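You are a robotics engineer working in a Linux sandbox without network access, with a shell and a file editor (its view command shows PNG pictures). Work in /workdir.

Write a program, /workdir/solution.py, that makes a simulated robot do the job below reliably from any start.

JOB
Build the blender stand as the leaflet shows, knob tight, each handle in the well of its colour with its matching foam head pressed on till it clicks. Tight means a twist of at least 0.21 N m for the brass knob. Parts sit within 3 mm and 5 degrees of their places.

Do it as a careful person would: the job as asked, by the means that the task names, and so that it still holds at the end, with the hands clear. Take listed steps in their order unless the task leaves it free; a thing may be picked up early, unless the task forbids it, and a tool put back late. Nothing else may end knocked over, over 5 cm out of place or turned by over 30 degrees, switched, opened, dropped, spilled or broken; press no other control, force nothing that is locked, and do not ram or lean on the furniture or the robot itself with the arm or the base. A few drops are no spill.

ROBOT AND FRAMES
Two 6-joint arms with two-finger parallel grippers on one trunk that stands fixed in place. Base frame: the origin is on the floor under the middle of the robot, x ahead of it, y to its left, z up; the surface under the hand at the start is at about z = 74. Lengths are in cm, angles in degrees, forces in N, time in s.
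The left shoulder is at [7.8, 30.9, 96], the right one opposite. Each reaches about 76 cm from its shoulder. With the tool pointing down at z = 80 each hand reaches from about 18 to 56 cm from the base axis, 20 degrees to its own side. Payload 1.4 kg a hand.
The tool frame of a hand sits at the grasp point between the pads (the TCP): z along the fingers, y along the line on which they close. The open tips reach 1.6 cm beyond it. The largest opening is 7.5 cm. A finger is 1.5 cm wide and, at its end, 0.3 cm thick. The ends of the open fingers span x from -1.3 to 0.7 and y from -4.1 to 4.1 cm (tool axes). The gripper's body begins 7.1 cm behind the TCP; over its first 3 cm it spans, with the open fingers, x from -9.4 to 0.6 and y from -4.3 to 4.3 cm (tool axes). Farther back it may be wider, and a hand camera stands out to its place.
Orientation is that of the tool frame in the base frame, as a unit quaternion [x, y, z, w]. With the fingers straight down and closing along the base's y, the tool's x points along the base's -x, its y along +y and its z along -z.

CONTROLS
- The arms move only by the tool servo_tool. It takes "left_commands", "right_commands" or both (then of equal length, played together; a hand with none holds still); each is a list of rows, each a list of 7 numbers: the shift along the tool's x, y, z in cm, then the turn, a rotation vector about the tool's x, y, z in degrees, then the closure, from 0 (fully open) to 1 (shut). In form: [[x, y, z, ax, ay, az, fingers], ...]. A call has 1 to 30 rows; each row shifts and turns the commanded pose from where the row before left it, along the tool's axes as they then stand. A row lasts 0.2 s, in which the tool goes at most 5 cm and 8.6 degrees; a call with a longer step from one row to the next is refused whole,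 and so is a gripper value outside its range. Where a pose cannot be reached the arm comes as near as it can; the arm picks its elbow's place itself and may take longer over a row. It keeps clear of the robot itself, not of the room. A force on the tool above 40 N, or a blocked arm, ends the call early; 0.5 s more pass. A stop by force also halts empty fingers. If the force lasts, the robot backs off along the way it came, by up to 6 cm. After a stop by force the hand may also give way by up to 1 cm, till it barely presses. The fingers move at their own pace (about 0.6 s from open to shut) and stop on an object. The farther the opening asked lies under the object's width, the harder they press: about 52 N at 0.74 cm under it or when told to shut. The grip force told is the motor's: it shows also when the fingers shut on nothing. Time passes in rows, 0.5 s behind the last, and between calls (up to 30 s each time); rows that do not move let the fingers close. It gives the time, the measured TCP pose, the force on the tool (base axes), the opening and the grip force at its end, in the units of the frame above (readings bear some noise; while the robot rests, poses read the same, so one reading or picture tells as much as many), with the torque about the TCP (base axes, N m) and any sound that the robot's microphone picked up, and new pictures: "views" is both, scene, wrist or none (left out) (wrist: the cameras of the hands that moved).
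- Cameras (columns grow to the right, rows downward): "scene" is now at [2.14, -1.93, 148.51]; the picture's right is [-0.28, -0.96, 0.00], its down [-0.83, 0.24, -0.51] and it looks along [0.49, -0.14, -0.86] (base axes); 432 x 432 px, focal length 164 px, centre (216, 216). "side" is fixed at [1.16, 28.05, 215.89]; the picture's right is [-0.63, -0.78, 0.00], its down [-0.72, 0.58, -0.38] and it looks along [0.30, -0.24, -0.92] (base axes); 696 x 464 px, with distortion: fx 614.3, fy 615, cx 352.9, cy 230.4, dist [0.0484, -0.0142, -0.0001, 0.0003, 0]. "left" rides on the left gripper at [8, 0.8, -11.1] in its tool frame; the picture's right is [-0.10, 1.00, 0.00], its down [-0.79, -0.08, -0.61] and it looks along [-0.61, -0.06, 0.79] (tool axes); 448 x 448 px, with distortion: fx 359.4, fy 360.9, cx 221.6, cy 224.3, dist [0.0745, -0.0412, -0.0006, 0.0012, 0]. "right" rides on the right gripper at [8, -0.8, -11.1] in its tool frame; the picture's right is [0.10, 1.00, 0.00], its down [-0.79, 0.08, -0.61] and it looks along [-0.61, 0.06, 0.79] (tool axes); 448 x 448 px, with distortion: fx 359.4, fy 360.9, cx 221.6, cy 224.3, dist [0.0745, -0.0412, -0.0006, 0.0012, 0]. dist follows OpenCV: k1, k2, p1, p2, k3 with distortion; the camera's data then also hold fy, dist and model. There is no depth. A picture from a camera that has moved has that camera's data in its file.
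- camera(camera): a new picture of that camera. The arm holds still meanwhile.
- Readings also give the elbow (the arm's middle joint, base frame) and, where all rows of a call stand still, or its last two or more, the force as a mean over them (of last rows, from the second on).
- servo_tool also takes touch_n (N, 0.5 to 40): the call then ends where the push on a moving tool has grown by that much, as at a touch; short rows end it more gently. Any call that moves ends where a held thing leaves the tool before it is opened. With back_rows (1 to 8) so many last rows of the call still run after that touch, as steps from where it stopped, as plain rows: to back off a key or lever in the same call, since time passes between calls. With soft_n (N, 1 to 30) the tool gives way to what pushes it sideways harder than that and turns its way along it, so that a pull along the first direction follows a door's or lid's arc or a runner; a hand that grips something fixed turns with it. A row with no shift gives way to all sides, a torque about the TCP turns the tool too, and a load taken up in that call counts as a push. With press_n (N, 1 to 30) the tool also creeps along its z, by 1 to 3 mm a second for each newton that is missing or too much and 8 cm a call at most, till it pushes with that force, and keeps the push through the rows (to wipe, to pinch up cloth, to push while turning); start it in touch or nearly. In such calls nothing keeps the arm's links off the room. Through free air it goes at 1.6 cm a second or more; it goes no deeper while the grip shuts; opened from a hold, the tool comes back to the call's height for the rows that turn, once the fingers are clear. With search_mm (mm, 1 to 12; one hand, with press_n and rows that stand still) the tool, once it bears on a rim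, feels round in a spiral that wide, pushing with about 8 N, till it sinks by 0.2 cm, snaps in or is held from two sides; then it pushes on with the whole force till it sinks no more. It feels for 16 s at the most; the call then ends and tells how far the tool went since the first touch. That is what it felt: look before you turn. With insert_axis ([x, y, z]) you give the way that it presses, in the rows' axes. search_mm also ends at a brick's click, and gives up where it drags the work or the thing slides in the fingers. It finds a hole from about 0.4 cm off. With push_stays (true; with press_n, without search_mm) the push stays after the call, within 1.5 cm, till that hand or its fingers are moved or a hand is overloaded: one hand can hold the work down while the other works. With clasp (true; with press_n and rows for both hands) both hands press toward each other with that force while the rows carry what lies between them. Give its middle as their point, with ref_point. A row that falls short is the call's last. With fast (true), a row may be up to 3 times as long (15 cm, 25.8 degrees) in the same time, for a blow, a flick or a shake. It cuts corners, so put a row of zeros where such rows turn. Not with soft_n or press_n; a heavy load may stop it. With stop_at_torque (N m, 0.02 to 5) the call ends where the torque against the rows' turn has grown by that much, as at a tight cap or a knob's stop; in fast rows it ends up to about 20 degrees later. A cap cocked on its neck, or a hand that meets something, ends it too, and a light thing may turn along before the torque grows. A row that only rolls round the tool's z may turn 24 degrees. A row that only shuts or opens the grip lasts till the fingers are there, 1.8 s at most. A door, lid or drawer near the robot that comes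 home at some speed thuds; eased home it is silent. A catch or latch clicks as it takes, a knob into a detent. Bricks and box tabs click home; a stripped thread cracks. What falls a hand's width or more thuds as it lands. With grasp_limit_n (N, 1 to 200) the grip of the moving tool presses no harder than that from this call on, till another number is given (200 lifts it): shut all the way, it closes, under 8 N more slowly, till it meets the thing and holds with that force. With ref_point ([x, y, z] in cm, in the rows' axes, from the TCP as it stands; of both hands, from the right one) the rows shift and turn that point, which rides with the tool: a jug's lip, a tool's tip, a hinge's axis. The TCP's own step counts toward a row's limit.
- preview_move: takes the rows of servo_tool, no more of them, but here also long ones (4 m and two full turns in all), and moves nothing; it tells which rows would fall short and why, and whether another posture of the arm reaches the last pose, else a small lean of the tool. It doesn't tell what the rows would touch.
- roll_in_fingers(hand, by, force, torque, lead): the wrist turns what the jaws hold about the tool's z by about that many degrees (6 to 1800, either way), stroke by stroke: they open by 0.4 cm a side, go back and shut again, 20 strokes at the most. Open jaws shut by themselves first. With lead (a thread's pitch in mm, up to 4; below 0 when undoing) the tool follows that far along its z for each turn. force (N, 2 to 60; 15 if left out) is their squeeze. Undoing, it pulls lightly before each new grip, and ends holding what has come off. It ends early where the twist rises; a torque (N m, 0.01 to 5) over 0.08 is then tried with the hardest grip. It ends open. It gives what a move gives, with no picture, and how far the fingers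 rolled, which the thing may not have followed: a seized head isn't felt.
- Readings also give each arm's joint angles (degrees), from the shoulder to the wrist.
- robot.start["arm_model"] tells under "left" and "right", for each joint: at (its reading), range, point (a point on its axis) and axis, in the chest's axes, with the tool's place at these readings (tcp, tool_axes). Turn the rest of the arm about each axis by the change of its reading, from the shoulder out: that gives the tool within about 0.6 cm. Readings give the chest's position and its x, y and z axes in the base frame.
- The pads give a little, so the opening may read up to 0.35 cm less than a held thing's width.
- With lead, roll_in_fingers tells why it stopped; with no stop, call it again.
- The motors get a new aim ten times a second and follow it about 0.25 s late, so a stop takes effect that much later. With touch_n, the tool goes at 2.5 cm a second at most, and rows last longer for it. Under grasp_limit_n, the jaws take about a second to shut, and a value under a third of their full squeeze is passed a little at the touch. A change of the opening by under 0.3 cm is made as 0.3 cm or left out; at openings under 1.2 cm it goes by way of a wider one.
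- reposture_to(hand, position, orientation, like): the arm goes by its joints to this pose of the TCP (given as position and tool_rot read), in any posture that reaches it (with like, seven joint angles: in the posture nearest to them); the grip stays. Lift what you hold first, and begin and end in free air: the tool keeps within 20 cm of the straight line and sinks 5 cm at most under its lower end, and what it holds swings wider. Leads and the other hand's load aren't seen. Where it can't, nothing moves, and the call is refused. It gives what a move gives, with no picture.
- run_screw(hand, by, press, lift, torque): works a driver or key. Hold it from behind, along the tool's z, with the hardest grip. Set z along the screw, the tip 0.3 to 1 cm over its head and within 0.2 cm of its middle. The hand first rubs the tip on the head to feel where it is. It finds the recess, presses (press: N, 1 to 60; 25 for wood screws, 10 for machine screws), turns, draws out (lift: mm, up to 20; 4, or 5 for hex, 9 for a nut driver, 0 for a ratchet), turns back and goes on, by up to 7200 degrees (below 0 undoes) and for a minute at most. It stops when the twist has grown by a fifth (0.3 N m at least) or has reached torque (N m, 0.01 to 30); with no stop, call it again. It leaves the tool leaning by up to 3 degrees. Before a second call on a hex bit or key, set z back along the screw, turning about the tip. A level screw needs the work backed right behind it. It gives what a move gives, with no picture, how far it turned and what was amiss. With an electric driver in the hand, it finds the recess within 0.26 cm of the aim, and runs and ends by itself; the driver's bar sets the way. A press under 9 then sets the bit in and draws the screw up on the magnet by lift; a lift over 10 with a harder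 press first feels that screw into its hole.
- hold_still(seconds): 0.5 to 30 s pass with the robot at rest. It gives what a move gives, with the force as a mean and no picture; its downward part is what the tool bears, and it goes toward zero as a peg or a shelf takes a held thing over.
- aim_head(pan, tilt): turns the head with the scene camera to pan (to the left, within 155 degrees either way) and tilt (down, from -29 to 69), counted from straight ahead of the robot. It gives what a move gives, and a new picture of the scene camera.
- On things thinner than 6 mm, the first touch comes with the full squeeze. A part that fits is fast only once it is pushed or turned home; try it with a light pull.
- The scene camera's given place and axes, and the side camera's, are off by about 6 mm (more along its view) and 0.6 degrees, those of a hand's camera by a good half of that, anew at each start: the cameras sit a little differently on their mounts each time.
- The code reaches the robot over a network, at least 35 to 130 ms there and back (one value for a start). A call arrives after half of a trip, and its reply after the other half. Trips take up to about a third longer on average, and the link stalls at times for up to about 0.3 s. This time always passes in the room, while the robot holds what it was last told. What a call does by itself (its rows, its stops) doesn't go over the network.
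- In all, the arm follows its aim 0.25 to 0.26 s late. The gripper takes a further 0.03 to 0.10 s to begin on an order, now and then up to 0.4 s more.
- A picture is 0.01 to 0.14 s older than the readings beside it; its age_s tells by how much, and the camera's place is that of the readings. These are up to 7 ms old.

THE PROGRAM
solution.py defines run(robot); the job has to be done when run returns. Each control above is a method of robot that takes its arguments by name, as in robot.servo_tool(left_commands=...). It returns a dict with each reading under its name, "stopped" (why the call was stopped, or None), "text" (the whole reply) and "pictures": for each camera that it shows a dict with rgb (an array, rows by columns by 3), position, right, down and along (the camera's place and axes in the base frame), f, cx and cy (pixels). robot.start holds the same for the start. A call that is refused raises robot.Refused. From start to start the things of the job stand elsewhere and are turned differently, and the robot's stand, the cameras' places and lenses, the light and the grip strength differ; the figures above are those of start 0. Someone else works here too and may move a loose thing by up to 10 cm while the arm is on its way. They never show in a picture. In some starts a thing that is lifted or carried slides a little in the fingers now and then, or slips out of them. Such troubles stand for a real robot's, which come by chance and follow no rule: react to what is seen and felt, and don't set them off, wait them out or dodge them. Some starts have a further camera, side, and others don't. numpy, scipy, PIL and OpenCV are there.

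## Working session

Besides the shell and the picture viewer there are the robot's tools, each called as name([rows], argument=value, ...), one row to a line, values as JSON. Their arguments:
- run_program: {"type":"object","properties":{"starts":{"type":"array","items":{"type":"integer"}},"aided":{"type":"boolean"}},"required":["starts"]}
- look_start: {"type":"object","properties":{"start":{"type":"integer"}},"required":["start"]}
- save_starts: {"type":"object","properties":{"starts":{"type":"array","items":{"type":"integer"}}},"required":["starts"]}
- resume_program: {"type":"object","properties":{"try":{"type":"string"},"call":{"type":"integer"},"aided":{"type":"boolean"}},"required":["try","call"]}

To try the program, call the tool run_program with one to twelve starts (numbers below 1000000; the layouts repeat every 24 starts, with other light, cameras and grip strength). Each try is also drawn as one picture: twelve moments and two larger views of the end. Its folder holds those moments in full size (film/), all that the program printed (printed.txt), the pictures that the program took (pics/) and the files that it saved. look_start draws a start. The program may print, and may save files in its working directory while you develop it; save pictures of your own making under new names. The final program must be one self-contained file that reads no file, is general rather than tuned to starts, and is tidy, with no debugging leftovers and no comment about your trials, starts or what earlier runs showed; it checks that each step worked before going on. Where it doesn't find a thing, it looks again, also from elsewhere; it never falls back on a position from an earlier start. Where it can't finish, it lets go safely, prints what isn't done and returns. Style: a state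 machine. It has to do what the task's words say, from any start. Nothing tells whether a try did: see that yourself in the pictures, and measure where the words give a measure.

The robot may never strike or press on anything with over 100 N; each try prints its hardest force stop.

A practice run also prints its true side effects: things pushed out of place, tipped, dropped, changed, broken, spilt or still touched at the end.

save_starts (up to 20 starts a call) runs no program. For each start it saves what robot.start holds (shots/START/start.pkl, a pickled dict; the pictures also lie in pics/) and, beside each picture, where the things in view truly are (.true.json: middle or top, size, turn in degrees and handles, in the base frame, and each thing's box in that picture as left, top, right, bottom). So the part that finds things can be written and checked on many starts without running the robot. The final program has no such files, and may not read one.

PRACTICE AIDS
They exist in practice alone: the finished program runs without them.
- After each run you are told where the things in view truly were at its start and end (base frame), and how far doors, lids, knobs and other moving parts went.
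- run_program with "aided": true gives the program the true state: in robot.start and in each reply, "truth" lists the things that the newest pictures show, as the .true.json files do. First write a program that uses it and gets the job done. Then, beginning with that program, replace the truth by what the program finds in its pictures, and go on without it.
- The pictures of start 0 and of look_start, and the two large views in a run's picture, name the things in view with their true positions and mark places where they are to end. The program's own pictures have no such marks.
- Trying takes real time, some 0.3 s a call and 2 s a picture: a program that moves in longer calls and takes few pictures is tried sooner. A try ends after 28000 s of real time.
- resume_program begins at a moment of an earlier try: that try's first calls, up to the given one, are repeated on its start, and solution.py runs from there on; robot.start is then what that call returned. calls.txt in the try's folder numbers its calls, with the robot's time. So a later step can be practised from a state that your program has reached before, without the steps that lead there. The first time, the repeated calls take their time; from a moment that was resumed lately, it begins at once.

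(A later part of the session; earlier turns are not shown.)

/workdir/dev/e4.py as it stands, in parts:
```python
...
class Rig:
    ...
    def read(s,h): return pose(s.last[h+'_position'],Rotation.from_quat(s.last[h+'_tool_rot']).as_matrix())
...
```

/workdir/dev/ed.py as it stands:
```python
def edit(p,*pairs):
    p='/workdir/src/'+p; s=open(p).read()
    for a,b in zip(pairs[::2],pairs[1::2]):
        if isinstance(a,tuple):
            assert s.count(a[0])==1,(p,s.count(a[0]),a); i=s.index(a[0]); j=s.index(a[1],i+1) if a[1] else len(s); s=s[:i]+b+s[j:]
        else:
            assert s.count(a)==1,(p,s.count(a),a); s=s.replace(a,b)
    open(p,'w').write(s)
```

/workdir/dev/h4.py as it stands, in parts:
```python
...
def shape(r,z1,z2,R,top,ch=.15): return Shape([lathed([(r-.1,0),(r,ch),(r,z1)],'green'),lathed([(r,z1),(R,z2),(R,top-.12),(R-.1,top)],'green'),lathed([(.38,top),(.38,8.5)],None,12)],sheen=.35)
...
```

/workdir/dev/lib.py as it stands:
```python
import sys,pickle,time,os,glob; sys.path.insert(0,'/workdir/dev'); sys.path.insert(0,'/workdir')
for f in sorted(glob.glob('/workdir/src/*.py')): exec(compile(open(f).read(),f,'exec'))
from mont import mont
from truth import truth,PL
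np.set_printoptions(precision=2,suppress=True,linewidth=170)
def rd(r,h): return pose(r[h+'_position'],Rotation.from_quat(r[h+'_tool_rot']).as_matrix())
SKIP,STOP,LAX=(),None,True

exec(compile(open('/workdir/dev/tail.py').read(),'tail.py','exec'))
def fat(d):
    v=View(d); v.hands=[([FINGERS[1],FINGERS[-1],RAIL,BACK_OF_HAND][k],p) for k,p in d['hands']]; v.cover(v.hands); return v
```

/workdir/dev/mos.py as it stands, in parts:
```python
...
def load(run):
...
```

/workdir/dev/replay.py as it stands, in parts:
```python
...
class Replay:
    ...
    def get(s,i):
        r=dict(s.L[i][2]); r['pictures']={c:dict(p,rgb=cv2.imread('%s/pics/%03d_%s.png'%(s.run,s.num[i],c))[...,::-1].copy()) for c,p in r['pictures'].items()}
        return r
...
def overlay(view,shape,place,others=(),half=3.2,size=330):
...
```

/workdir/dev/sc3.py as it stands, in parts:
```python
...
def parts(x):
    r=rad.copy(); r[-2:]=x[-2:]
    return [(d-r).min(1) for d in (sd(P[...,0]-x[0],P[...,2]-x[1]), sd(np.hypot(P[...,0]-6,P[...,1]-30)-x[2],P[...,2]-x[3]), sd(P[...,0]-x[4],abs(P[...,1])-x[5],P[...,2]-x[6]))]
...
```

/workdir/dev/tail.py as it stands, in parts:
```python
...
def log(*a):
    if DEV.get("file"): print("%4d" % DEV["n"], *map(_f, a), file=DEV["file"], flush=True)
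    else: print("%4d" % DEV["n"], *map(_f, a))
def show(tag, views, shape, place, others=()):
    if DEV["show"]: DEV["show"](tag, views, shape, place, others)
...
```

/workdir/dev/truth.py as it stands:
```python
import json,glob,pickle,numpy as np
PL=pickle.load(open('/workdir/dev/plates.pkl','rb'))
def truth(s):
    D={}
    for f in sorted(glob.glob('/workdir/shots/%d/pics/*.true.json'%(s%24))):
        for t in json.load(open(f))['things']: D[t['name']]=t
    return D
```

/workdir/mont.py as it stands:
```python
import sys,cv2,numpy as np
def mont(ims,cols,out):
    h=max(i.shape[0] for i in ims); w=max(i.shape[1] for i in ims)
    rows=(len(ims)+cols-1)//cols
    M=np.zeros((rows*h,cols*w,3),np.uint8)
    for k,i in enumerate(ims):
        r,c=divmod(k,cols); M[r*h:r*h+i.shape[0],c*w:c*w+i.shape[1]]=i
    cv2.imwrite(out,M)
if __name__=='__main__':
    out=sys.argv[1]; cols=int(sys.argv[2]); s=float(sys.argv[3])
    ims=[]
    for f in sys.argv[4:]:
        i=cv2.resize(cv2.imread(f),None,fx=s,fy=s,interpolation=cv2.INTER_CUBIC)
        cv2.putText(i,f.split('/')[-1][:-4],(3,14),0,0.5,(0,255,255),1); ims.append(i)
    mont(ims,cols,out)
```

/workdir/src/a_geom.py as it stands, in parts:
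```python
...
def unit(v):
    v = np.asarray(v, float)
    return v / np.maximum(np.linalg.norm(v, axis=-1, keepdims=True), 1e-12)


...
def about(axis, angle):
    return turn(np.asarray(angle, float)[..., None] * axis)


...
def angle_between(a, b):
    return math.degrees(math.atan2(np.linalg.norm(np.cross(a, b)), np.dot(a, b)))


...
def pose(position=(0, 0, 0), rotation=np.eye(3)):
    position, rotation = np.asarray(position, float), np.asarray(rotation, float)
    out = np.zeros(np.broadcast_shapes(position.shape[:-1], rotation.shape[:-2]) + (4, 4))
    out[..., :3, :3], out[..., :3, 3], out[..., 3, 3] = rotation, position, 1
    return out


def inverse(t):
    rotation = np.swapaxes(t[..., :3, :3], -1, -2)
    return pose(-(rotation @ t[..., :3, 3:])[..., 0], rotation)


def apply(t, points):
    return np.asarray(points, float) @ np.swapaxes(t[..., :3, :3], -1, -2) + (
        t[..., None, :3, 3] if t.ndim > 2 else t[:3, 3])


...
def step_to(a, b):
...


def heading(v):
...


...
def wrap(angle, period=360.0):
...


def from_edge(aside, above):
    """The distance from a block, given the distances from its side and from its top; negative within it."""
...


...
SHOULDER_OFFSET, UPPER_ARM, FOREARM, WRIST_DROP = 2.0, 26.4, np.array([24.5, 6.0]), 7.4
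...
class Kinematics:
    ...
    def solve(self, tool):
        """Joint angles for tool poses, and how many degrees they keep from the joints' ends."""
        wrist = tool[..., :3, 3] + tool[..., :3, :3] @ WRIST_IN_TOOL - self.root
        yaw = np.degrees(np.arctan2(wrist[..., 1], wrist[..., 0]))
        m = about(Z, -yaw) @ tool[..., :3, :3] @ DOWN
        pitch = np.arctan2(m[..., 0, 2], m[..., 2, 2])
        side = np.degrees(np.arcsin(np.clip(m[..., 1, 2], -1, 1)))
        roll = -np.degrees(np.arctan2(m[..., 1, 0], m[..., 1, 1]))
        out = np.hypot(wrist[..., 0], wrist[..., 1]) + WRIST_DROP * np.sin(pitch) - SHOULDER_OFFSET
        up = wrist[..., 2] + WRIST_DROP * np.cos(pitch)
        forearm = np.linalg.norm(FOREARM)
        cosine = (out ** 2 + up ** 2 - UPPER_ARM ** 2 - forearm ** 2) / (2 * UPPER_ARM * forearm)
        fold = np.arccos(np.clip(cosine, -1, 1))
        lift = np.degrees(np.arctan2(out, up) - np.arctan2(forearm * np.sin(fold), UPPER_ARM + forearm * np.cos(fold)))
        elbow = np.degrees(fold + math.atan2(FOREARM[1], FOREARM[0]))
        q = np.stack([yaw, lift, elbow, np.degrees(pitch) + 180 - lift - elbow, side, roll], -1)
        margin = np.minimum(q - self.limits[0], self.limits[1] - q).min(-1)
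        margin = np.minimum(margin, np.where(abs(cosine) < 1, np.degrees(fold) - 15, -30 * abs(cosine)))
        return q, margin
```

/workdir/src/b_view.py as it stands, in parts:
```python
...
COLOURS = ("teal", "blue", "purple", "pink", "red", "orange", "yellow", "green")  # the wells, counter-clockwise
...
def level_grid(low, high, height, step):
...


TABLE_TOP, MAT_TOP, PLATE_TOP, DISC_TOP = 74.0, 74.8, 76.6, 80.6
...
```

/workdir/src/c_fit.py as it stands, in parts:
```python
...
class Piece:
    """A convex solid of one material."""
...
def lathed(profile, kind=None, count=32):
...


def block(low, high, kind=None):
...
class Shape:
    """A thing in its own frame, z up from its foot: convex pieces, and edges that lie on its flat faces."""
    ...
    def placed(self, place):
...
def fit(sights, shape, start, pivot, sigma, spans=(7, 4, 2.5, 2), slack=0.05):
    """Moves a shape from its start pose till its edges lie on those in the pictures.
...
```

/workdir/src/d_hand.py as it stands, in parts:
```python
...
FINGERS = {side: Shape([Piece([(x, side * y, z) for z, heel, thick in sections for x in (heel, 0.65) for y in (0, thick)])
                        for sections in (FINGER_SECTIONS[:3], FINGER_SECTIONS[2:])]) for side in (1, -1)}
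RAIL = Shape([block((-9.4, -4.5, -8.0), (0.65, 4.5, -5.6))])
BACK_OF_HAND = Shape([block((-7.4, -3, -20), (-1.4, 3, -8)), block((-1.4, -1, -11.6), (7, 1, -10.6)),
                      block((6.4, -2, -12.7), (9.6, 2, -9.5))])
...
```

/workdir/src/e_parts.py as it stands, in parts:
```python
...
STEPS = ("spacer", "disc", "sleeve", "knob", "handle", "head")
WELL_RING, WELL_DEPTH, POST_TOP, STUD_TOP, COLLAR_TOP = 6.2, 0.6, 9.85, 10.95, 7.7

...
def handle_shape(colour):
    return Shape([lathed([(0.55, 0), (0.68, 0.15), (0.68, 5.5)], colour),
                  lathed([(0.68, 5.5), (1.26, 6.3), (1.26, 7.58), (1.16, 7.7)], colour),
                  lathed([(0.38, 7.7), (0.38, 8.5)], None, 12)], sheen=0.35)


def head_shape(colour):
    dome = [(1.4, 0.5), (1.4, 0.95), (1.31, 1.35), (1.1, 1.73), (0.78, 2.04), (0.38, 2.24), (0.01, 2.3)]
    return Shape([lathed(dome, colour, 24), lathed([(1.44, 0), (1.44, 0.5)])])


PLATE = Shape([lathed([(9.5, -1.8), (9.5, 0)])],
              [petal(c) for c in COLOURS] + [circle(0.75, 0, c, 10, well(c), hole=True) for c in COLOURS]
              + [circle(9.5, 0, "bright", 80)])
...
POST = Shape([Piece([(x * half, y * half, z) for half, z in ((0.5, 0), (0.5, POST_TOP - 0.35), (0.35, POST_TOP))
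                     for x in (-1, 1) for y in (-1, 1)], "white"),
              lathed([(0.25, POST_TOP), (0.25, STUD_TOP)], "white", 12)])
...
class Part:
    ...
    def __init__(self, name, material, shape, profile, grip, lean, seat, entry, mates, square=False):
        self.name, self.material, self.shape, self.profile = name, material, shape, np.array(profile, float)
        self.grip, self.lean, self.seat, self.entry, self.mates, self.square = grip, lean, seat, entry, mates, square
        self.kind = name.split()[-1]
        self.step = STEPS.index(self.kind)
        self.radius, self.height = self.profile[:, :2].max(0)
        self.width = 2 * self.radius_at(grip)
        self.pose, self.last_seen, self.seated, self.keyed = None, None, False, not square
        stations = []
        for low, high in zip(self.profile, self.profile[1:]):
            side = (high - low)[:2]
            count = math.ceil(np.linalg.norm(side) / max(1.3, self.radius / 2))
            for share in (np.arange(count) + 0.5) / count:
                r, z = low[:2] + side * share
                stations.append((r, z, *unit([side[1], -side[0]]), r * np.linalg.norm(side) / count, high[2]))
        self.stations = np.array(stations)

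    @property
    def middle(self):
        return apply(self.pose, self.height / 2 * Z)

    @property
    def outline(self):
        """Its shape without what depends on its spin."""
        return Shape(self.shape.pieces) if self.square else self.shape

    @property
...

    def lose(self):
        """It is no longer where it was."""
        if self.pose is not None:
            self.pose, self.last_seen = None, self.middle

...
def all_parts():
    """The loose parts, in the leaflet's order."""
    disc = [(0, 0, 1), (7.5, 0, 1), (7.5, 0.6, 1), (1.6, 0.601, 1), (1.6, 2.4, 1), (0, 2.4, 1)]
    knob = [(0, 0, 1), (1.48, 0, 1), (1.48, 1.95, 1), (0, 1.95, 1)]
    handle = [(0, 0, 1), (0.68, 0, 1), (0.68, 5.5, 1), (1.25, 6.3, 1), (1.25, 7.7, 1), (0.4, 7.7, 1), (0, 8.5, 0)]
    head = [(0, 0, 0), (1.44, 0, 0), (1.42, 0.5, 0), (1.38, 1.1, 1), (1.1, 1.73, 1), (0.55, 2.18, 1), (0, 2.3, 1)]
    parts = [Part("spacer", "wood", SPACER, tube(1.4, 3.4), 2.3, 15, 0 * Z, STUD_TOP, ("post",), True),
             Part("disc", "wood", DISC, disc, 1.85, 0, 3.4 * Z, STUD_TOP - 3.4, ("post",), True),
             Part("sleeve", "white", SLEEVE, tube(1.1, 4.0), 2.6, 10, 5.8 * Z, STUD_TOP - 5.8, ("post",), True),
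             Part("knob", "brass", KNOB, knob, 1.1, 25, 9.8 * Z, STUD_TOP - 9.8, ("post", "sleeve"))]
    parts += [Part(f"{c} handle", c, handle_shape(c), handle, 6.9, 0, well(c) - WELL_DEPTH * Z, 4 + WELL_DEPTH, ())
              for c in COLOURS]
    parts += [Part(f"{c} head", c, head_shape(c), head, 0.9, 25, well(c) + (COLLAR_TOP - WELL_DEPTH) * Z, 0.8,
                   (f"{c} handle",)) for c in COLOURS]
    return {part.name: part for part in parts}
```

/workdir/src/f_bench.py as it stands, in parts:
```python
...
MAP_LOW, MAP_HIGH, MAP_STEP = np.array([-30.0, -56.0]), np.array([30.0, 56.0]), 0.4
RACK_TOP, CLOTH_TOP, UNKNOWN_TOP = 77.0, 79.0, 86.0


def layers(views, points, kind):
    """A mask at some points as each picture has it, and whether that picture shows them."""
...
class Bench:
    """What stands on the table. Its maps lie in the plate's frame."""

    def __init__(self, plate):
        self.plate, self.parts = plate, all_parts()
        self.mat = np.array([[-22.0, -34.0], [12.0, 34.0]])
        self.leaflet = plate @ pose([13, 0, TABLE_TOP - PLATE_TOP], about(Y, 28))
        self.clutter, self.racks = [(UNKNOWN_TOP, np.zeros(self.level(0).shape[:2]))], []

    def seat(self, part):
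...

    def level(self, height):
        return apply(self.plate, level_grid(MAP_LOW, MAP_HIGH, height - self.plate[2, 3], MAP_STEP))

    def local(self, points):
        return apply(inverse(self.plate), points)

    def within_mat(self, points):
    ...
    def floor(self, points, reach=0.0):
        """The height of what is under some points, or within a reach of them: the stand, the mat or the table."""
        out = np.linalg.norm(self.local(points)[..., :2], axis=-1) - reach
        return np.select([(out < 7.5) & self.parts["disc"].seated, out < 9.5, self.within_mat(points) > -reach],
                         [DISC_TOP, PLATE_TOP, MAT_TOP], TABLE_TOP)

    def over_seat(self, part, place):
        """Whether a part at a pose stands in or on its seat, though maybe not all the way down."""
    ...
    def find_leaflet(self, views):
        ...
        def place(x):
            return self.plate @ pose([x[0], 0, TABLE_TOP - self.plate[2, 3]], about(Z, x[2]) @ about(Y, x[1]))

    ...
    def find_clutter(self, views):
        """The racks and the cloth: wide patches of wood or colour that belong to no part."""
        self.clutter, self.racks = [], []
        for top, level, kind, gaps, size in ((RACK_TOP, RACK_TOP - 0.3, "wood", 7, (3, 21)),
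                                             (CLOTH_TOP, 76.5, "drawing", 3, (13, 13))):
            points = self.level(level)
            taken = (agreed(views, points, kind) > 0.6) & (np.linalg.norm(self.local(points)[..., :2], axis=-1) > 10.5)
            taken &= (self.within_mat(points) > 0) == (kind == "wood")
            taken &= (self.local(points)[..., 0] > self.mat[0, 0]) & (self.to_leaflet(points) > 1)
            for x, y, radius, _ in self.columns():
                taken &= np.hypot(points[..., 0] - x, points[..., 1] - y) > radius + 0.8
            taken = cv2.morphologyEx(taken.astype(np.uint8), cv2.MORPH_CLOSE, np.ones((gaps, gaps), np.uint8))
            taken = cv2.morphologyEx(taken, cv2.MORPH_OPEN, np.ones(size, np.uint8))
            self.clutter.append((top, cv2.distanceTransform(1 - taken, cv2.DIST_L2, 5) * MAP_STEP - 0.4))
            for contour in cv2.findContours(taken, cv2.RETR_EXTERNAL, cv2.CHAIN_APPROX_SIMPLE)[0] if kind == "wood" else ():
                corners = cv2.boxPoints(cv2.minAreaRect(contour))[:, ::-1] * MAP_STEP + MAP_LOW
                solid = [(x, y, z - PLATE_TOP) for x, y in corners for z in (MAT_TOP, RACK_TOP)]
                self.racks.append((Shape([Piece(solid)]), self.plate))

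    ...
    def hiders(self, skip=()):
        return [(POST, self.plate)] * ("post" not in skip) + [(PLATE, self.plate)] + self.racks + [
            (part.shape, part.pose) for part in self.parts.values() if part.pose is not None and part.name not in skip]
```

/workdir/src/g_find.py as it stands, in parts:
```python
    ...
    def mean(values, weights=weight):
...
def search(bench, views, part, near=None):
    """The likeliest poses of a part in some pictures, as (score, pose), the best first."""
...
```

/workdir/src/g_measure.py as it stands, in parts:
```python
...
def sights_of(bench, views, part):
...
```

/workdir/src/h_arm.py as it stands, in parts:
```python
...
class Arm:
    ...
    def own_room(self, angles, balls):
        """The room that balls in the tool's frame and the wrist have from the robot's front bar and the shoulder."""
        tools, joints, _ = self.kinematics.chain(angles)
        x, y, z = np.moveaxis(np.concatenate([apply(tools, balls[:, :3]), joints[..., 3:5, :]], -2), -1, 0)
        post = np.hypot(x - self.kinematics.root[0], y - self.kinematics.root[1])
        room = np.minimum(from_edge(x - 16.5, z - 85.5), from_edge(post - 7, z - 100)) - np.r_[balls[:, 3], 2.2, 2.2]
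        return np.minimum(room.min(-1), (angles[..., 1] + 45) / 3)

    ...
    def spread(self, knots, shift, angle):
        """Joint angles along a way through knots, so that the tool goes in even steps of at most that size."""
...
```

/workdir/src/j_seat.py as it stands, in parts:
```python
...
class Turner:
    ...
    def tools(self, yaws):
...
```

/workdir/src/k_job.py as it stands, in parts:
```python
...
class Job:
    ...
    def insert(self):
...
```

```bash
cd /workdir; cp -r src src016; sed -i "s#glob.glob('/workdir/src/\*.py')#glob.glob('/workdir/'+os.environ.get('SRC','src')+'/*.py')#" dev/lib.py; grep -h "cpu" runs/016_start*/log.txt; grep -h "stroke" runs/016_start18/log.txt | tail -8 | cut -c1-170;  grep -h "stroke" runs/016_start0/log.txt | tail -6 | cut -c1-170; grep -h "turner" runs/016*/log.txt; ls runs/016_start0 | head -20; python - <<'E'
import re,glob
for f in sorted(glob.glob('/workdir/runs/016_start*/log.txt')):
    L=open(f).read().split('\n'); cur=None
    for i,l in enumerate(L):
        if '-- press_on' in l: cur=[l.split('press_on')[1].strip()[:6]]; snap=False
        if cur is not None:
            if 'snap' in l: cur.append('SNAP')
            m=re.search(r'(press \d+|to -?[\d.]+) \[.*?\] F \[\S+ \S+ (\S+)\].*rise (\S+)',l)
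            if m and float(m.group(2))>3.5: cur.append('%.0f:%.2f'%(float(m.group(2)),float(m.group(3))))
            if '-- release' in l or 'Trouble' in l: print(f[22:26],' '.join(cur)); cur=None
E
```

```text
1425 cpu 172.26 sim 2822.00
1449 cpu 157.30 sim 2768.60
 691 cpu 66.98 sim 1255.00
 477 cpu 57.81 sim 893.50
1498 cpu 161.76 sim 2819.80
1675 cpu 305.84 sim 3255.00
 296   stroke 1617.02 False T [-0.02 -0.06 0.08] F [-11.01 5.37 -2.32] miss [-0.40 -0.03 0.12 0.15 -0.90 -0.05] gap 2.88
 301   stroke 1736.92 False T [0.01 0.03 0.08] F [-10.26 5.11 0.03] miss [-0.54 -0.03 0.09 0.03 -1.43 -0.00] gap 2.95
 306   stroke 1856.86 False T [0.04 -0.06 0.07] F [-4.14 0.48 -0.14] miss [-0.26 -0.07 0.29 0.18 -0.52 -0.06] gap 2.86
 311   stroke 1976.86 False T [0.01 -0.14 0.09] F [-9.23 3.75 -0.15] miss [-0.50 -0.06 0.15 0.13 -1.28 -0.04] gap 2.86
 316   stroke 2096.59 False T [-0.01 -0.11 0.07] F [-11.41 5.98 0.05] miss [-0.50 -0.05 0.15 0.23 -1.10 -0.08] gap 2.95
 321   stroke 2157.75 True T [-0.02 0.00 -0.14] F [0.60 -0.50 0.10] miss [0.11 -0.31 0.25 0.74 -0.14 -0.27] gap 2.86
 326   stroke 2160.91 True T [-0.22 -0.09 -0.13] F [-9.50 9.20 -2.10] miss [-0.26 0.12 -0.22 0.76 -0.68 -0.28] gap 2.81
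 331   stroke 2162.31 True T [-0.22 -0.15 -0.26] F [-10.00 10.60 0.30] miss [0.07 0.07 0.10 0.25 0.16 -0.09] gap 2.90
 414   stroke 2164.97 True T [-0.01 -0.04 -0.14] F [-9.10 8.50 0.00] miss [-0.08 0.02 0.01 0.02 -0.63 -0.01] gap 2.89
 419   stroke 2170.14 True T [-0.29 -0.05 -0.20] F [-9.60 11.10 -4.70] miss [-0.38 0.13 -0.45 0.64 -0.62 -0.28] gap 2.89
 424   stroke 2171.73 True T [-0.30 -0.09 -0.21] F [-8.70 10.10 -4.30] miss [-0.24 0.08 -0.32 0.51 -0.41 -0.23] gap 2.89
 443   stroke 3.10 True T [-0.04 0.05 -0.19] F [-1.80 -0.60 0.70] miss [-0.15 -0.07 -0.05 0.39 -0.47 -0.10] gap 2.86
 448   stroke 4.97 True T [-0.03 -0.29 -0.21] F [0.80 0.40 -1.10] miss [-0.01 0.04 0.06 0.00 0.22 0.00] gap 2.89
 453   stroke 7.55 True T [0.10 -0.31 -0.30] F [-11.40 -3.80 0.90] miss [-0.12 0.03 0.01 0.21 -0.50 -0.06] gap 2.89
 292   turner 40.00 -50.00
 441   turner 60.00 -60.00
 249   turner 60.00 -60.00
 229   turner 60.00 -60.00
 255   turner 50.00 -40.00
 249   turner 60.00 -60.00
 258   turner 55.00 -55.00
calls.txt
film
film.png
log.pkl
log.txt
pics
printed.txt
solution.py
t0/l teal h 4:0.67 5:0.57 7:0.50 8:0.53 SNAP 9:0.26 13:0.28 16:0.20 19:0.17 21:-0.01 24:-0.13
t0/l yellow 4:0.82 4:0.80 5:0.74 8:0.78 9:0.91 11:0.89 13:0.85 16:0.81 19:0.82 23:0.78 26:0.78
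t0/l purple 4:0.71 5:0.59 6:0.48 SNAP 6:0.34 10:0.34 11:0.30 16:0.31 18:0.25 20:0.27 25:0.15
t0/l purple 9:0.25 13:0.35 14:0.30 18:0.34 19:0.31 22:0.32 25:0.17 26:0.06
t0/l orange 4:0.75 8:0.77 13:0.93 16:0.90 18:0.82 22:0.79 24:0.58 24:0.24 26:-0.07
t0/l orange 8:0.84 10:0.89 14:0.90 15:0.81 15:0.58 18:0.53 21:0.49 SNAP 20:0.19
t0/l pink h 4:0.56 7:0.50 6:0.40 SNAP 11:0.42 12:0.37 13:0.31 16:0.30 20:0.32 24:0.24
t0/l red he 5:0.45 6:0.96 4:0.73 SNAP 7:0.61 7:0.54 12:0.57 15:0.53 20:0.59
t0/l green  6:0.31 SNAP 7:0.39 9:0.25 12:0.24 15:0.24 19:0.25 22:0.28
t13/ teal h 4:0.88 10:0.97 12:1.04 14:1.02 16:0.98 16:0.89 21:0.93 22:0.80 25:0.70
t13/ teal h 7:0.85 8:0.87 12:0.87 15:0.85 15:0.56 17:0.39 SNAP 19:0.27 21:0.20
t13/ green  5:0.77 5:0.74 4:0.66 11:0.76 12:0.70 17:0.75 20:0.69 17:0.16
t13/ green 
t13/ blue h 6:1.02 6:1.13 13:1.22 13:1.14 18:1.19 17:1.09 22:1.01 24:0.87
t13/ blue h 5:-2.73
t13/ yellow 5:0.65 6:0.62 6:0.54 9:0.55 11:0.49 SNAP 12:0.33 17:0.38 20:0.36
t13/ purple 4:0.57 SNAP 6:0.23 7:0.30 8:0.21 10:0.21 17:0.31 19:0.32 21:0.24 25:0.22
t13/ orange 4:0.79 5:0.70 8:0.63 9:0.58 10:0.43 SNAP 11:0.43 14:0.37 16:0.36 21:0.40
t13/ pink h 5:0.63 5:0.59 8:0.47 SNAP 8:0.34 10:0.34 14:0.33 16:0.32 20:0.33
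t13/ red he 4:0.81 9:0.88 11:0.95 12:0.94 17:0.95 19:0.95 20:0.92 21:0.76 19:0.45
t13/ red he 4:-0.03 5:-0.03 6:0.20 9:0.06 10:-0.12 11:-0.20 14:-0.28 16:-0.47 21:-0.58
t13/ green  6:-1.78 10:-1.79
t13/ blue h 6:-2.92 10:-2.90 13:-2.94 16:-2.93 20:-2.93
t4/l teal h 5:0.76 5:0.68 8:0.69 11:0.98 14:0.96 15:0.78 15:0.50 19:0.42 SNAP 19:0.12 22:-0.06
t4/l blue h 5:0.89 5:0.86 10:0.91 11:0.82 16:0.88 18:0.84 22:0.64 25:0.59
t4/l green  4:1.06 9:1.11 10:1.18 13:1.20 19:1.25 20:1.22 23:1.15 26:1.10 27:0.89
t4/l green  6:1.08 7:1.08 12:1.16 13:1.04 17:1.06 18:0.91 18:0.59 20:0.49
t4/l purple 4:0.83 6:0.81 6:0.83 8:0.80 13:0.76 15:0.60 17:0.53 19:0.45 21:0.18
t4/l yellow 4:0.77 6:0.70 8:0.52 7:0.39 13:0.47 SNAP 12:0.41 15:0.32 20:0.33 23:0.33
t4/l pink h 6:0.50 8:0.44 9:0.39 SNAP 9:0.17 11:0.09 15:0.13 19:0.16 21:0.14
t4/l orange 4:0.66 5:0.49 8:0.48 SNAP 7:0.21 10:0.22 12:0.18 15:0.14 19:0.10 22:-0.03
t4/l orange 11:0.20 13:0.31 14:0.24 18:0.26 19:0.16 21:0.11 25:-0.11 25:-0.59
t4/l red he 4:0.54 7:0.47 8:0.40 SNAP 9:0.15 11:0.16 15:0.19 18:0.20 21:0.17 24:0.21
t4/l blue h 5:0.73 5:0.70 10:0.77 12:0.93 14:0.91 12:0.37 12:0.22 16:0.25 18:0.09 21:-0.09
t4/l green  4:0.63 6:0.39 7:0.45 5:0.22 SNAP 6:0.11 13:0.20 14:0.11 19:0.15 22:0.16
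t9/l blue h 5:0.63 7:0.68 SNAP 6:0.42 11:0.41 14:0.35 18:0.35 22:0.23 25:0.08
t9/l green  4:0.68 4:0.63 7:0.65 5:0.68 6:0.55 SNAP 8:0.37 12:0.38 17:0.39 20:0.31 21:0.14
t9/l purple 7:0.76 7:0.72 12:0.78 14:0.76 17:0.78 21:0.75 23:0.60 24:0.38
t9/l purple 6:0.77 7:0.91 11:0.97 13:0.90 15:0.83 19:0.81 22:0.66 24:0.46
t9/l yellow 11:1.26 14:1.40 17:1.41 19:1.32 22:1.28 23:1.20 26:1.08 27:0.72
t9/l yellow 4:0.79 7:0.82 10:0.94 13:0.96 17:0.94 19:0.86 21:0.76 24:0.49 24:0.22
t9/l pink h 19:0.21 21:0.35 24:0.22 25:0.09 26:-0.14 28:-0.15 33:-0.32 37:-0.32
t9/l orange 4:0.58 7:0.47 8:0.49 SNAP 8:0.23 13:0.20 13:0.15 17:0.18 21:0.12 23:-0.06
t9/l red he 13:1.05 17:1.22 20:1.21 22:1.19 25:0.97 24:0.78 25:0.50 29:0.55
t9/l teal h 4:0.81 4:0.77 5:0.72 11:0.95 14:0.88 16:0.87 19:0.80 22:0.72 24:0.28 25:0.01
t9/l teal h 12:0.95 15:0.97 19:0.96 22:0.87 25:0.77 25:0.64 26:0.11 28:0.03
```

```bash
cd /workdir; cat runs/016_start18/printed.txt | tail -20 | cut -c1-600; python - <<'E'
import pickle
L=pickle.load(open('/workdir/runs/016_start18/log.pkl','rb'))
for i in (316,321,326,331):
    n,kw,r=L[i]; print(i,{k:(len(v) if isinstance(v,list) else v) for k,v in kw.items()}); print(r['stopped']); print([l for l in r['text'].split('\n') if 'torque' in l or 'twist' in l])
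E
grep -n "knob" runs/016_start*/log.txt | grep check | cut -c1-170
```

```text
316 {'left_commands': 23, 'stop_at_torque': 0.2}
None
['left_ft_torque: [-0.01, -0.11, 0.07]', 'right_ft_torque: [-0.02, -0.02, -0.02]']
321 {'left_commands': 23, 'stop_at_torque': 0.2}
stopped in row 12 (left hand): the torque grew by the amount asked; the commanded pose is now the measured one
['left_ft_torque: [-0.02, 0.0, -0.14]', 'right_ft_torque: [0.01, 0.0, -0.03]', 'stopped in row 12 (left hand): the torque grew by the amount asked; the commanded pose is now the measured one']
326 {'left_commands': 30, 'stop_at_torque': 0.28}
stopped in row 3 (left hand): the torque grew by the amount asked; the commanded pose is now the measured one
['left_ft_torque: [-0.22, -0.09, -0.13]', 'right_ft_torque: [0.02, -0.03, -0.01]', 'stopped in row 3 (left hand): the torque grew by the amount asked; the commanded pose is now the measured one']
331 {'left_commands': 30, 'stop_at_torque': 0.28}
stopped in row 3 (left hand): the torque grew by the amount asked; the commanded pose is now the measured one
['left_ft_torque: [-0.22, -0.15, -0.26]', 'right_ft_torque: [-0.01, 0.01, 0.01]', 'stopped in row 3 (left hand): the torque grew by the amount asked; the commanded pose is now the measured one']
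runs/016_start0/log.txt:326: 455 -- check knob
runs/016_start0/log.txt:327: 456 check knob [0.01 -0.03 0.07] slope 0.19 yaw -1.16 share 0.86 89 sz 0.03 [4.00 0.10]
runs/016_start13/log.txt:252: 353 -- check knob
runs/016_start13/log.txt:253: 354 check knob [-0.00 -0.03 0.05] slope 0.19 yaw 4.47 share 0.85 85 sz 0.02 [4.00 0.10]
runs/016_start18/log.txt:227: 333 -- check knob
runs/016_start18/log.txt:228: 334 check knob [-0.06 0.01 0.01] slope 0.31 yaw -20.37 share 0.70 73 sz 0.03 [0.10 4.00]
runs/016_start4/log.txt:249: 353 -- check knob
runs/016_start4/log.txt:250: 354 check knob [-0.07 0.00 0.07] slope 0.24 yaw -9.91 share 0.82 88 sz 0.02 [4.00 0.10]
runs/016_start9/log.txt:255: 372 -- check knob
runs/016_start9/log.txt:256: 373 check knob [-0.04 0.18 0.15] slope 0.28 yaw 15.48 share 0.81 84 sz 0.02 [0.10 4.00]
```

```bash
cd /workdir/dev; cat > /tmp/e1.py <<'E'
import sys; sys.path.insert(0,'/workdir/dev')
from ed import edit
edit('a_geom.py',
'''        """Joint angles for tool poses, and how many degrees they keep from the joints' ends."""''',
'''        """Joint angles for tool poses, and their margin: degrees from the joints' ends, or the like from full reach."""''',
('''        margin = np.minimum(q - self.limits[0]''', None),
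'''        reserve = UPPER_ARM + forearm - np.hypot(out, up)
        return q, np.minimum(np.minimum(q - self.limits[0], self.limits[1] - q).min(-1), 4 * (reserve - 0.45))

    def nearest(self, tools, tip):
        """The same, with the tool leaning outward about a tip by as little as brings it within reach."""
        tips = apply(tools, [tip])[:, 0]
        rotations = about(unit(np.cross(tips - self.root, Z)), np.arange(0, 15, 0.5)[:, None]) @ tools[:, :3, :3]
        angles, margins = self.solve(pose(tips - rotations @ tip, rotations))
        best = np.minimum(margins, -0.5).argmax(0), np.arange(len(tools))
        return angles[best], margins[best]
''')
edit('e_parts.py',
'WELL_RING, WELL_DEPTH, POST_TOP, STUD_TOP, COLLAR_TOP = 6.2, 0.6, 9.85, 10.95, 7.7',
'''WELL_RING, WELL_DEPTH, POST_TOP, STUD_TOP, COLLAR_TOP, PIN_TOP = 6.2, 0.45, 9.85, 10.95, 7.8, 8.45''',
'''[(0.68, 5.5), (1.26, 6.3), (1.26, 7.58), (1.16, 7.7)], colour),
                  lathed([(0.38, 7.7), (0.38, 8.5)], None, 12)], sheen=0.35)''',
'''[(0.68, 5.5), (1.26, 6.3), (1.26, 7.68), (1.16, COLLAR_TOP)], colour),
                  lathed([(0.38, COLLAR_TOP), (0.38, PIN_TOP)], None, 12)], sheen=0.35)''',
'''lathed([(1.44, 0), (1.44, 0.5)])])''','''lathed([(1.44, 0), (1.44, 0.55)], "white")])''',
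'''self.pose, self.last_seen, self.seated, self.keyed = None, None, False, not square''',
'''self.pose, self.last_seen, self.keyed = None, None, not square
        self.seated = self.fast = False  # seen in its seat; screwed or snapped on, so that it must not be lifted''',
('''    @property
    def fastens(self):''','''    def lose(self):'''),'',
'''(1.25, 7.7, 1), (0.4, 7.7, 1), (0, 8.5, 0)]''','''(1.25, 7.8, 1), (0.4, 7.8, 1), (0, PIN_TOP, 0)]''',
'''(COLLAR_TOP - WELL_DEPTH) * Z, 0.8,
                   (f"{c} handle",)) for c in COLOURS]''','''(COLLAR_TOP - WELL_DEPTH) * Z,
                   PIN_TOP - COLLAR_TOP, (f"{c} handle",)) for c in COLOURS]''')
edit('f_bench.py',
'''RACK_TOP, CLOTH_TOP, UNKNOWN_TOP = 77.0, 79.0, 86.0
''','''RACK_TOP, CLOTH_TOP, UNKNOWN_TOP = 77.0, 79.0, 86.0
BAR_FRONT, BAR_TOP = 16.5, 85.5  # the robot's own front bar
BAR = Shape([block((0, -45, TABLE_TOP), (BAR_FRONT, 45, BAR_TOP))])
''',
'''Its maps lie in the plate's frame."""''','''Its maps lie in the frame in which the plate was first seen."""''',
'''        self.plate, self.parts = plate, all_parts()''','''        self.frame, self.plate, self.parts = plate, plate, all_parts()''',
'''    def level(self, height):
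        return apply(self.plate, level_grid(MAP_LOW, MAP_HIGH, height - self.plate[2, 3], MAP_STEP))

    def local(self, points):
        return apply(inverse(self.plate), points)
''','''    def move_stand(self, plate):
        """The plate has slid on the mat, with all that is on it."""
        for part in self.parts.values():
            if part.pose is not None and self.over_seat(part, part.pose):
                part.pose = plate @ inverse(self.plate) @ part.pose
        self.plate = plate

    def level(self, height):
        return apply(self.frame, level_grid(MAP_LOW, MAP_HIGH, height - self.frame[2, 3], MAP_STEP))

    def local(self, points):
        return apply(inverse(self.frame), points)
''',
'''        out = np.linalg.norm(self.local(points)[..., :2], axis=-1) - reach''','''        out = np.linalg.norm(np.asarray(points)[..., :2] - self.plate[:2, 3], axis=-1) - reach''',
'''            return self.plate @ pose([x[0], 0, TABLE_TOP - self.plate[2, 3]]''','''            return self.frame @ pose([x[0], 0, TABLE_TOP - self.frame[2, 3]]''',
'''self.racks.append((Shape([Piece(solid)]), self.plate))''','''self.racks.append((Shape([Piece(solid)]), self.frame))''',
'''[(PLATE, self.plate)] + self.racks + [''','''[(PLATE, self.plate), (BAR, pose())] + self.racks + [''')
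edit('h_arm.py','from_edge(x - 16.5, z - 85.5)','from_edge(x - BAR_FRONT, z - BAR_TOP)')
E
python /tmp/e1.py; cat > seq.py <<'E'
"""walks through dumped fits with a bench that holds what was seated by then"""
from replay import *
import lib
OLD=dict(handle=-0.0,head=0)
def walk(files,want):
    for f in files:
        D=pickle.load(open('/workdir/'+f,'rb')); bench=None; last=None
        for k,(run,n,tag,name,views,place,plate) in enumerate(D):
            if run!=last: bench=Bench(plate); last=run
            part=bench.parts[name]; part.seated=False; part.pose=None
            if want(run,n,tag,part): 
                keep=bench.plate,[p.pose for p in bench.parts.values()]
                yield run,n,tag,part,[fat(d) for d in views],place,bench,D[k+1] if k+1<len(D) else None
                bench.plate=keep[0]
                for p,q in zip(bench.parts.values(),keep[1]): p.pose=q
            if tag=='check' and bench.over_seat(part,place): part.pose=place; part.seated=True
E
cat > t15.py <<'E'
from seq import *
# anchor shares, tight against wide
for run,n,tag,part,views,place,bench,nx in walk(sys.argv[1:2],lambda r,n,t,p:t=='sight' and r.endswith(sys.argv[2]) and n%int(sys.argv[3])==0):
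    stand=PLATE+POST; others=[(part.shape,place)]
    for p in bench.parts.values():
        if p.seated and p.step<4: stand+=p.shape.placed(inverse(bench.plate)@p.pose)
        elif p.pose is not None: others.append((p.shape,p.pose))
    t=time.time()
    T=[fit([(v,v.hands+others)],stand,bench.plate,pose(place[:3,3]),[.12,.12,.12,.3,.3,.3],(5,3,2)) for v in views]; t1=time.time()
    W=fit([(v,v.hands+others) for v in views],stand,bench.plate,bench.plate,[.5,.5,.03,.05,.05,3],(14,8,4,2),2.0); t2=time.time()
    log(n,part.name,'tight',[(f.share,f.count) for f in T],'wide',W.share,W.count,step_to(bench.plate,W.pose)[[0,1,5]],'sd',np.sqrt(np.diag(W.spread))[[0,1,5]],t1-t,t2-t1)
E
python t15.py d16a.pkl start18 2; python t15.py d16b.pkl start4 7
```

```text
   0 72 spacer tight [[0.90 87] [0.97 83]] wide 0.92 171 [0.03 -0.01 -0.10] sd [0.07 0.05 0.15] 0.15 0.17
   0 126 disc tight [[0.00 0] [0.96 47]] wide 0.96 46 [-0.00 -0.01 0.74] sd [0.20 0.16 0.93] 0.10 0.19
   0 130 disc tight [[0.00 0] [1.00 42]] wide 1.00 42 [0.05 -0.03 0.70] sd [0.20 0.17 0.93] 0.10 0.20
   0 174 sleeve tight [[0.72 121] [0.81 114]] wide 0.77 237 [-0.00 -0.03 -0.04] sd [0.03 0.04 0.10] 0.24 0.30
   0 180 sleeve tight [[0.68 104] [0.83 114]] wide 0.76 219 [-0.00 -0.04 -0.06] sd [0.03 0.05 0.11] 0.24 0.29
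   0 222 knob tight [[0.85 141] [0.95 141]] wide 0.89 277 [-0.03 -0.01 -0.25] sd [0.03 0.03 0.12] 0.28 0.36
   0 370 teal handle tight [[0.39 78] [0.74 236]] wide 0.60 316 [-0.48 -0.24 -3.17] sd [0.02 0.02 0.15] 0.34 0.41
   0 406 teal handle tight [[0.61 127] [0.69 224]] wide 0.54 288 [-0.39 -0.19 -3.32] sd [0.02 0.02 0.14] 0.35 0.45
   0 482 blue handle tight [[0.66 73] [0.69 242]] wide 0.72 329 [-0.17 -0.07 -3.37] sd [0.03 0.03 0.14] 0.36 0.42
   0 488 blue handle tight [[0.59 101] [0.67 233]] wide 0.68 348 [-0.26 -0.14 -3.66] sd [0.02 0.02 0.11] 0.36 0.41
   0 516 blue handle tight [[0.15 27] [0.72 246]] wide 0.58 298 [-0.32 -0.04 -3.34] sd [0.02 0.02 0.13] 0.34 0.39
   0 582 green handle tight [[0.05 7] [0.55 178]] wide 0.71 333 [-0.52 -0.44 -6.19] sd [0.02 0.02 0.12] 0.33 0.40
   0 586 green handle tight [[0.59 106] [0.59 192]] wide 0.64 316 [-0.48 -0.28 -5.94] sd [0.02 0.02 0.12] 0.34 0.42
   0 666 green handle tight [[0.09 21] [0.39 128]] wide 0.59 324 [-0.59 -0.27 -6.69] sd [0.02 0.03 0.13] 0.36 0.43
   0 668 green handle tight [[0.09 20] [0.62 201]] wide 0.56 315 [-0.64 -0.12 -6.07] sd [0.02 0.02 0.12] 0.35 0.42
   0 378 teal handle tight [[0.83 130] [0.81 184]] wide 0.83 316 [-0.01 0.06 -0.04] sd [0.02 0.02 0.10] 0.32 0.39
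   0 686 orange handle tight [[0.84 137] [0.84 174]] wide 0.82 314 [0.01 -0.06 -0.01] sd [0.02 0.03 0.09] 0.48 0.59
   0 1043 green head tight [[0.58 92] [0.73 66]] wide 0.62 151 [-0.02 0.02 0.16] sd [0.03 0.04 0.21] 0.51 0.66
   0 1302 orange head tight [[0.49 95] [0.62 117]] wide 0.48 185 [0.08 -0.01 0.15] sd [0.04 0.03 0.20] 0.57 0.72
   0 1316 orange head tight [[0.56 103] [0.65 115]] wide 0.58 207 [0.02 -0.00 -0.08] sd [0.04 0.03 0.17] 0.57 0.71
   0 1358 red head tight [[0.70 102] [0.57 78]] wide 0.64 183 [-0.04 0.03 0.17] sd [0.04 0.02 0.20] 0.58 0.76
   0 1442 green head tight [[0.63 104] [0.65 86]] wide 0.63 193 [0.07 0.00 0.23] sd [0.04 0.03 0.17] 0.59 0.74
```

```bash
cd /workdir/dev; grep -h "check disc" ../runs/016*/log.txt | cut -c1-120; cat > t16.py <<'E'
from seq import *
R={}
for run,n,tag,part,views,place,bench,nx in walk(['d16a.pkl','d16b.pkl'],lambda r,n,t,p:t=='sight' and p.kind=='handle' and n%3==0):
    disc=bench.parts['disc']; 
    others=[(part.shape,place)]+[(p.shape,p.pose) for p in bench.parts.values() if p.pose is not None]
    W=fit([(v,v.hands+others) for v in views],PLATE+POST,bench.plate,bench.plate,[.5,.5,.03,.05,.05,3],(14,8,4,2),2.0)
    mv=W.pose@inverse(bench.plate)
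    S=lambda p:[(v,v.hands+[(s,mv@q) for s,q in others if s is not p.shape]) for v in views]
    out=[wrap(heading(W.pose[:3,0])-heading(bench.plate[:3,0]))]
    f=fit(S(disc),disc.shape,mv@disc.pose,mv@disc.pose,[.05,.05,.1,.3,.3,2],(6,4,2),1.0)
    out+=[wrap(heading(disc.pose[:3,0])-heading(bench.plate[:3,0]),90),wrap(heading(f.pose[:3,0])-heading(W.pose[:3,0]),90),f.spread[5,5]**.5,f.pose[2,3]-bench.seat(disc)[2,3]]
    for name in ('sleeve','knob'):
        p=bench.parts[name]
        if p.pose is None: out+=[np.nan]*2; continue
        f=fit(S(p),p.outline,mv@bench.seat(p),mv@bench.seat(p),[.05,.05,.2,.1,.1,.01],(6,4,2),.3); out+=[f.pose[2,3]-bench.seat(p)[2,3],f.share]
    R.setdefault(run,[]).append(out)
for r,v in R.items(): print(r,len(v),'plate yaw, disc then, disc now, sd, z, sleeve z, share, knob z, share\n',np.median(v,0),'\n',np.std(v,0))
E
python t16.py
```

```text
 153 -- check disc
 154 check disc [0.01 0.00 0.08] slope 0.42 yaw -0.53 share 0.90 210 sz 0.01 [0.10 0.10]
 154 -- check disc
 155 check disc [0.04 -0.01 0.09] slope 0.39 yaw -0.67 share 0.88 232 sz 0.01 [0.10 0.10]
 154 -- check disc
 155 check disc [-0.01 -0.00 0.09] slope 0.56 yaw 0.18 share 0.88 190 sz 0.01 [0.10 0.10]
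 173 -- check disc
 174 check disc [0.07 0.03 0.08] slope 0.20 yaw 0.36 share 0.87 167 sz 0.01 [0.10 0.10]
 151 -- check disc
 152 check disc [0.02 0.02 0.09] slope 0.46 yaw 0.16 share 0.84 216 sz 0.01 [0.10 0.10]
 149 -- check disc
 150 check disc [0.05 0.04 0.09] slope 0.35 yaw 0.23 share 0.94 174 sz 0.01 [0.10 0.10]
016_start18 3 plate yaw, disc then, disc now, sd, z, sleeve z, share, knob z, share
 [-4.99  0.18 -0.58  0.13  0.07 -0.05  0.96  0.08  0.65] 
 [1.45 0.   0.72 0.01 0.01 0.05 0.03 0.1  0.22]
016_start9 8 plate yaw, disc then, disc now, sd, z, sleeve z, share, knob z, share
 [-1.36  0.23  0.04  0.15  0.08  0.    0.89  0.06  0.48] 
 [0.69 0.   1.04 0.02 0.03 0.03 0.07 0.19 0.11]
016_start0 4 plate yaw, disc then, disc now, sd, z, sleeve z, share, knob z, share
 [ 0.03 -0.53 -0.7   0.15  0.08 -0.06  0.92 -0.09  0.67] 
 [0.19 0.   0.28 0.02 0.01 0.03 0.02 0.14 0.16]
016_start4 8 plate yaw, disc then, disc now, sd, z, sleeve z, share, knob z, share
 [ 0.4   0.16 -0.34  0.13  0.08 -0.01  0.92  0.01  0.59] 
 [0.35 0.   0.25 0.02 0.01 0.04 0.05 0.12 0.1 ]
016_start13 4 plate yaw, disc then, disc now, sd, z, sleeve z, share, knob z, share
 [ 0.11 -0.67 -0.76  0.14  0.08 -0.04  0.89  0.04  0.71] 
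 [0.2  0.   0.12 0.01 0.03 0.07 0.06 0.08 0.16]
```

```bash
cd /workdir/dev; cat > t17.py <<'E'
from seq import *
import re
snapped={}
for f in glob.glob('/workdir/runs/016_start*/log.txt'):
    s=False
    for l in open(f):
        if 'snap' in l: s=True
        if s and 'sight: change' in l: snapped.setdefault(f.split('/')[-2],[]).append(int(l.split()[0])); s=False
items=[]
for run,n,tag,part,views,place,bench,nx in walk(['d16a.pkl','d16b.pkl'],lambda r,n,t,p:t=='sight' and n in snapped.get(r,())):
    h=bench.parts[part.mates[0]]
    if h.pose is None: continue
    items.append((run,n,part.name,views,place,bench.plate,{k:p.pose for k,p in bench.parts.items() if p.pose is not None}))
pickle.dump([(r,n,name,[dict(rgb=v.rgb.astype(np.uint8),position=v.eye,right=v.pose[:3,0],down=v.pose[:3,1],along=v.pose[:3,2],f=v.focal[0],fy=v.focal[1],cx=v.centre[0],cy=v.centre[1],dist=v.dist,hands=[(k,p) for s,p in v.hands for k,t in enumerate([FINGERS[1],FINGERS[-1],RAIL,BACK_OF_HAND]) if s is t]) for v in vs],pl,plate,poses) for r,n,name,vs,pl,plate,poses in items],open('/workdir/dsnap.pkl','wb')); print(len(items))
E
python t17.py; cat > t18.py <<'E'
from replay import *
D=pickle.load(open('/workdir/dsnap.pkl','rb'))
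dome = [(1.4, 0.5), (1.4, 0.95), (1.31, 1.35), (1.1, 1.73), (0.78, 2.04), (0.38, 2.24), (0.01, 2.3)]
def trial(ringkind,per_view,tilt=3,pics=False):
    out=[]; ims=[]
    for run,n,name,vs,place,plate,poses in D:
        b=Bench(plate); views=[fat(d) for d in vs]
        for k,p in poses.items(): b.parts[k].pose=p
        part=b.parts[name]; h=b.parts[part.mates[0]]
        shape=Shape([lathed(dome,part.material,24),lathed([(1.44,0),(1.44,.55)],ringkind)])
        held=(shape,place)
        S=[(v,hd+[held]) for v,hd in sights_of(b,views,h)]
        f=fit(S,h.shape,b.seat(h),b.seat(h),[0.05,0.05,0.1,1.5,1.5,0.01],(6,4,2.5,2),0.1); h.pose=f.pose
        top=f.pose@pose(COLLAR_TOP*Z)
        if per_view:
            for s in S:
                g=fit([s],h.shape,h.pose,top,[per_view]*3+[.01]*3,(3,2)); s[0].pose=h.pose@inverse(g.pose)@s[0].pose
        g=fit(sights_of(b,views,part),shape,place,place@pose(.9*Z),[.3,.3,.3,tilt,tilt,.01],(10,6,3,2),0.1)
        d=g.pose[:3,3]-top[:3,3]; a=unit((top[:3,3]-views[0].eye)*[1,1,0])
        out.append([d@a,np.cross(a,d)[2],d[2],angle_between(g.pose[:3,2],top[:3,2]),g.share,g.count,f.pose[2,3]-b.seat(h)[2,3],f.share])
        if pics:
            for v in views: ims.append(overlay(v,shape,g.pose,[(h.shape,h.pose)],half=2.6,size=260))
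    out=np.array(out); print(ringkind,per_view,tilt,'mean',out.mean(0),'sd',out.std(0))
    if pics: print(out); mont(ims[:24],6,'/workdir/v/show.png')
for rk in (None,'white'):
    for pv in (0,0.1): trial(rk,pv)
trial('white',0.1,3,True)
E
python t18.py
```

```text
21
None 0 3 mean [ 0.15 -0.    0.27  4.37  0.74 19.24  0.    0.83] sd [0.44 0.13 0.75 2.8  0.15 4.1  0.06 0.13]
None 0.1 3 mean [ 0.17  0.    0.26  4.32  0.72 18.76  0.    0.83] sd [0.44 0.13 0.76 2.8  0.16 4.19 0.06 0.13]
white 0 3 mean [ 0.09  0.01  0.27  4.09  0.75 41.48  0.    0.83] sd [ 0.42  0.12  0.77  2.99  0.11 10.3   0.06  0.13]
white 0.1 3 mean [ 0.13  0.01  0.26  4.55  0.74 40.43  0.    0.83] sd [ 0.41  0.12  0.78  2.97  0.09 10.26  0.06  0.13]
white 0.1 3 mean [ 0.13  0.01  0.26  4.55  0.74 40.43  0.    0.83] sd [ 0.41  0.12  0.78  2.97  0.09 10.26  0.06  0.13]
[[-0.18 -0.05  0.1   2.53  0.66 42.   -0.17  0.9 ]
 [ 0.07 -0.04  0.13  5.27  0.63 37.   -0.06  0.87]
 [ 0.18  0.04  0.    2.21  0.74 26.    0.05  0.8 ]
 [ 0.06 -0.02  0.03  3.01  0.92 65.   -0.02  0.92]
 [ 0.03 -0.02  0.06  5.4   0.73 43.   -0.01  0.91]
 [ 0.11 -0.05  0.05  5.08  0.88 35.    0.09  0.88]
 [ 0.03 -0.04  0.08  2.61  0.9  55.   -0.02  0.8 ]
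 [-0.09  0.07  0.08  3.1   0.74 40.   -0.    0.81]
 [ 0.2  -0.06 -0.07  1.29  0.64 23.    0.05  0.85]
 [ 0.07 -0.02  0.03  2.82  0.75 40.   -0.05  0.93]
 [ 0.01 -0.02  0.18  3.91  0.64 42.   -0.03  0.81]
 [-0.02 -0.03  0.02  2.18  0.84 56.    0.11  0.88]
 [ 0.07  0.01  0.05  2.5   0.86 48.    0.05  0.84]
 [-0.09 -0.11 -0.04  2.06  0.73 33.    0.04  0.84]
 [-0.15  0.12  0.21  6.82  0.68 40.    0.06  0.65]
 [ 0.22 -0.1   0.09  8.34  0.64 21.   -0.01  0.85]
 [ 0.07 -0.02  0.11  5.32  0.75 40.    0.02  1.  ]
 [ 0.07 -0.01  0.19  2.77  0.75 48.   -0.03  0.75]
 [ 0.05  0.03  0.17  7.03  0.7  35.   -0.02  0.95]
 [ 0.03 -0.03  0.17  6.78  0.81 42.    0.02  0.77]
 [ 1.9   0.51  3.71 14.62  0.66 38.   -0.    0.36]]
```

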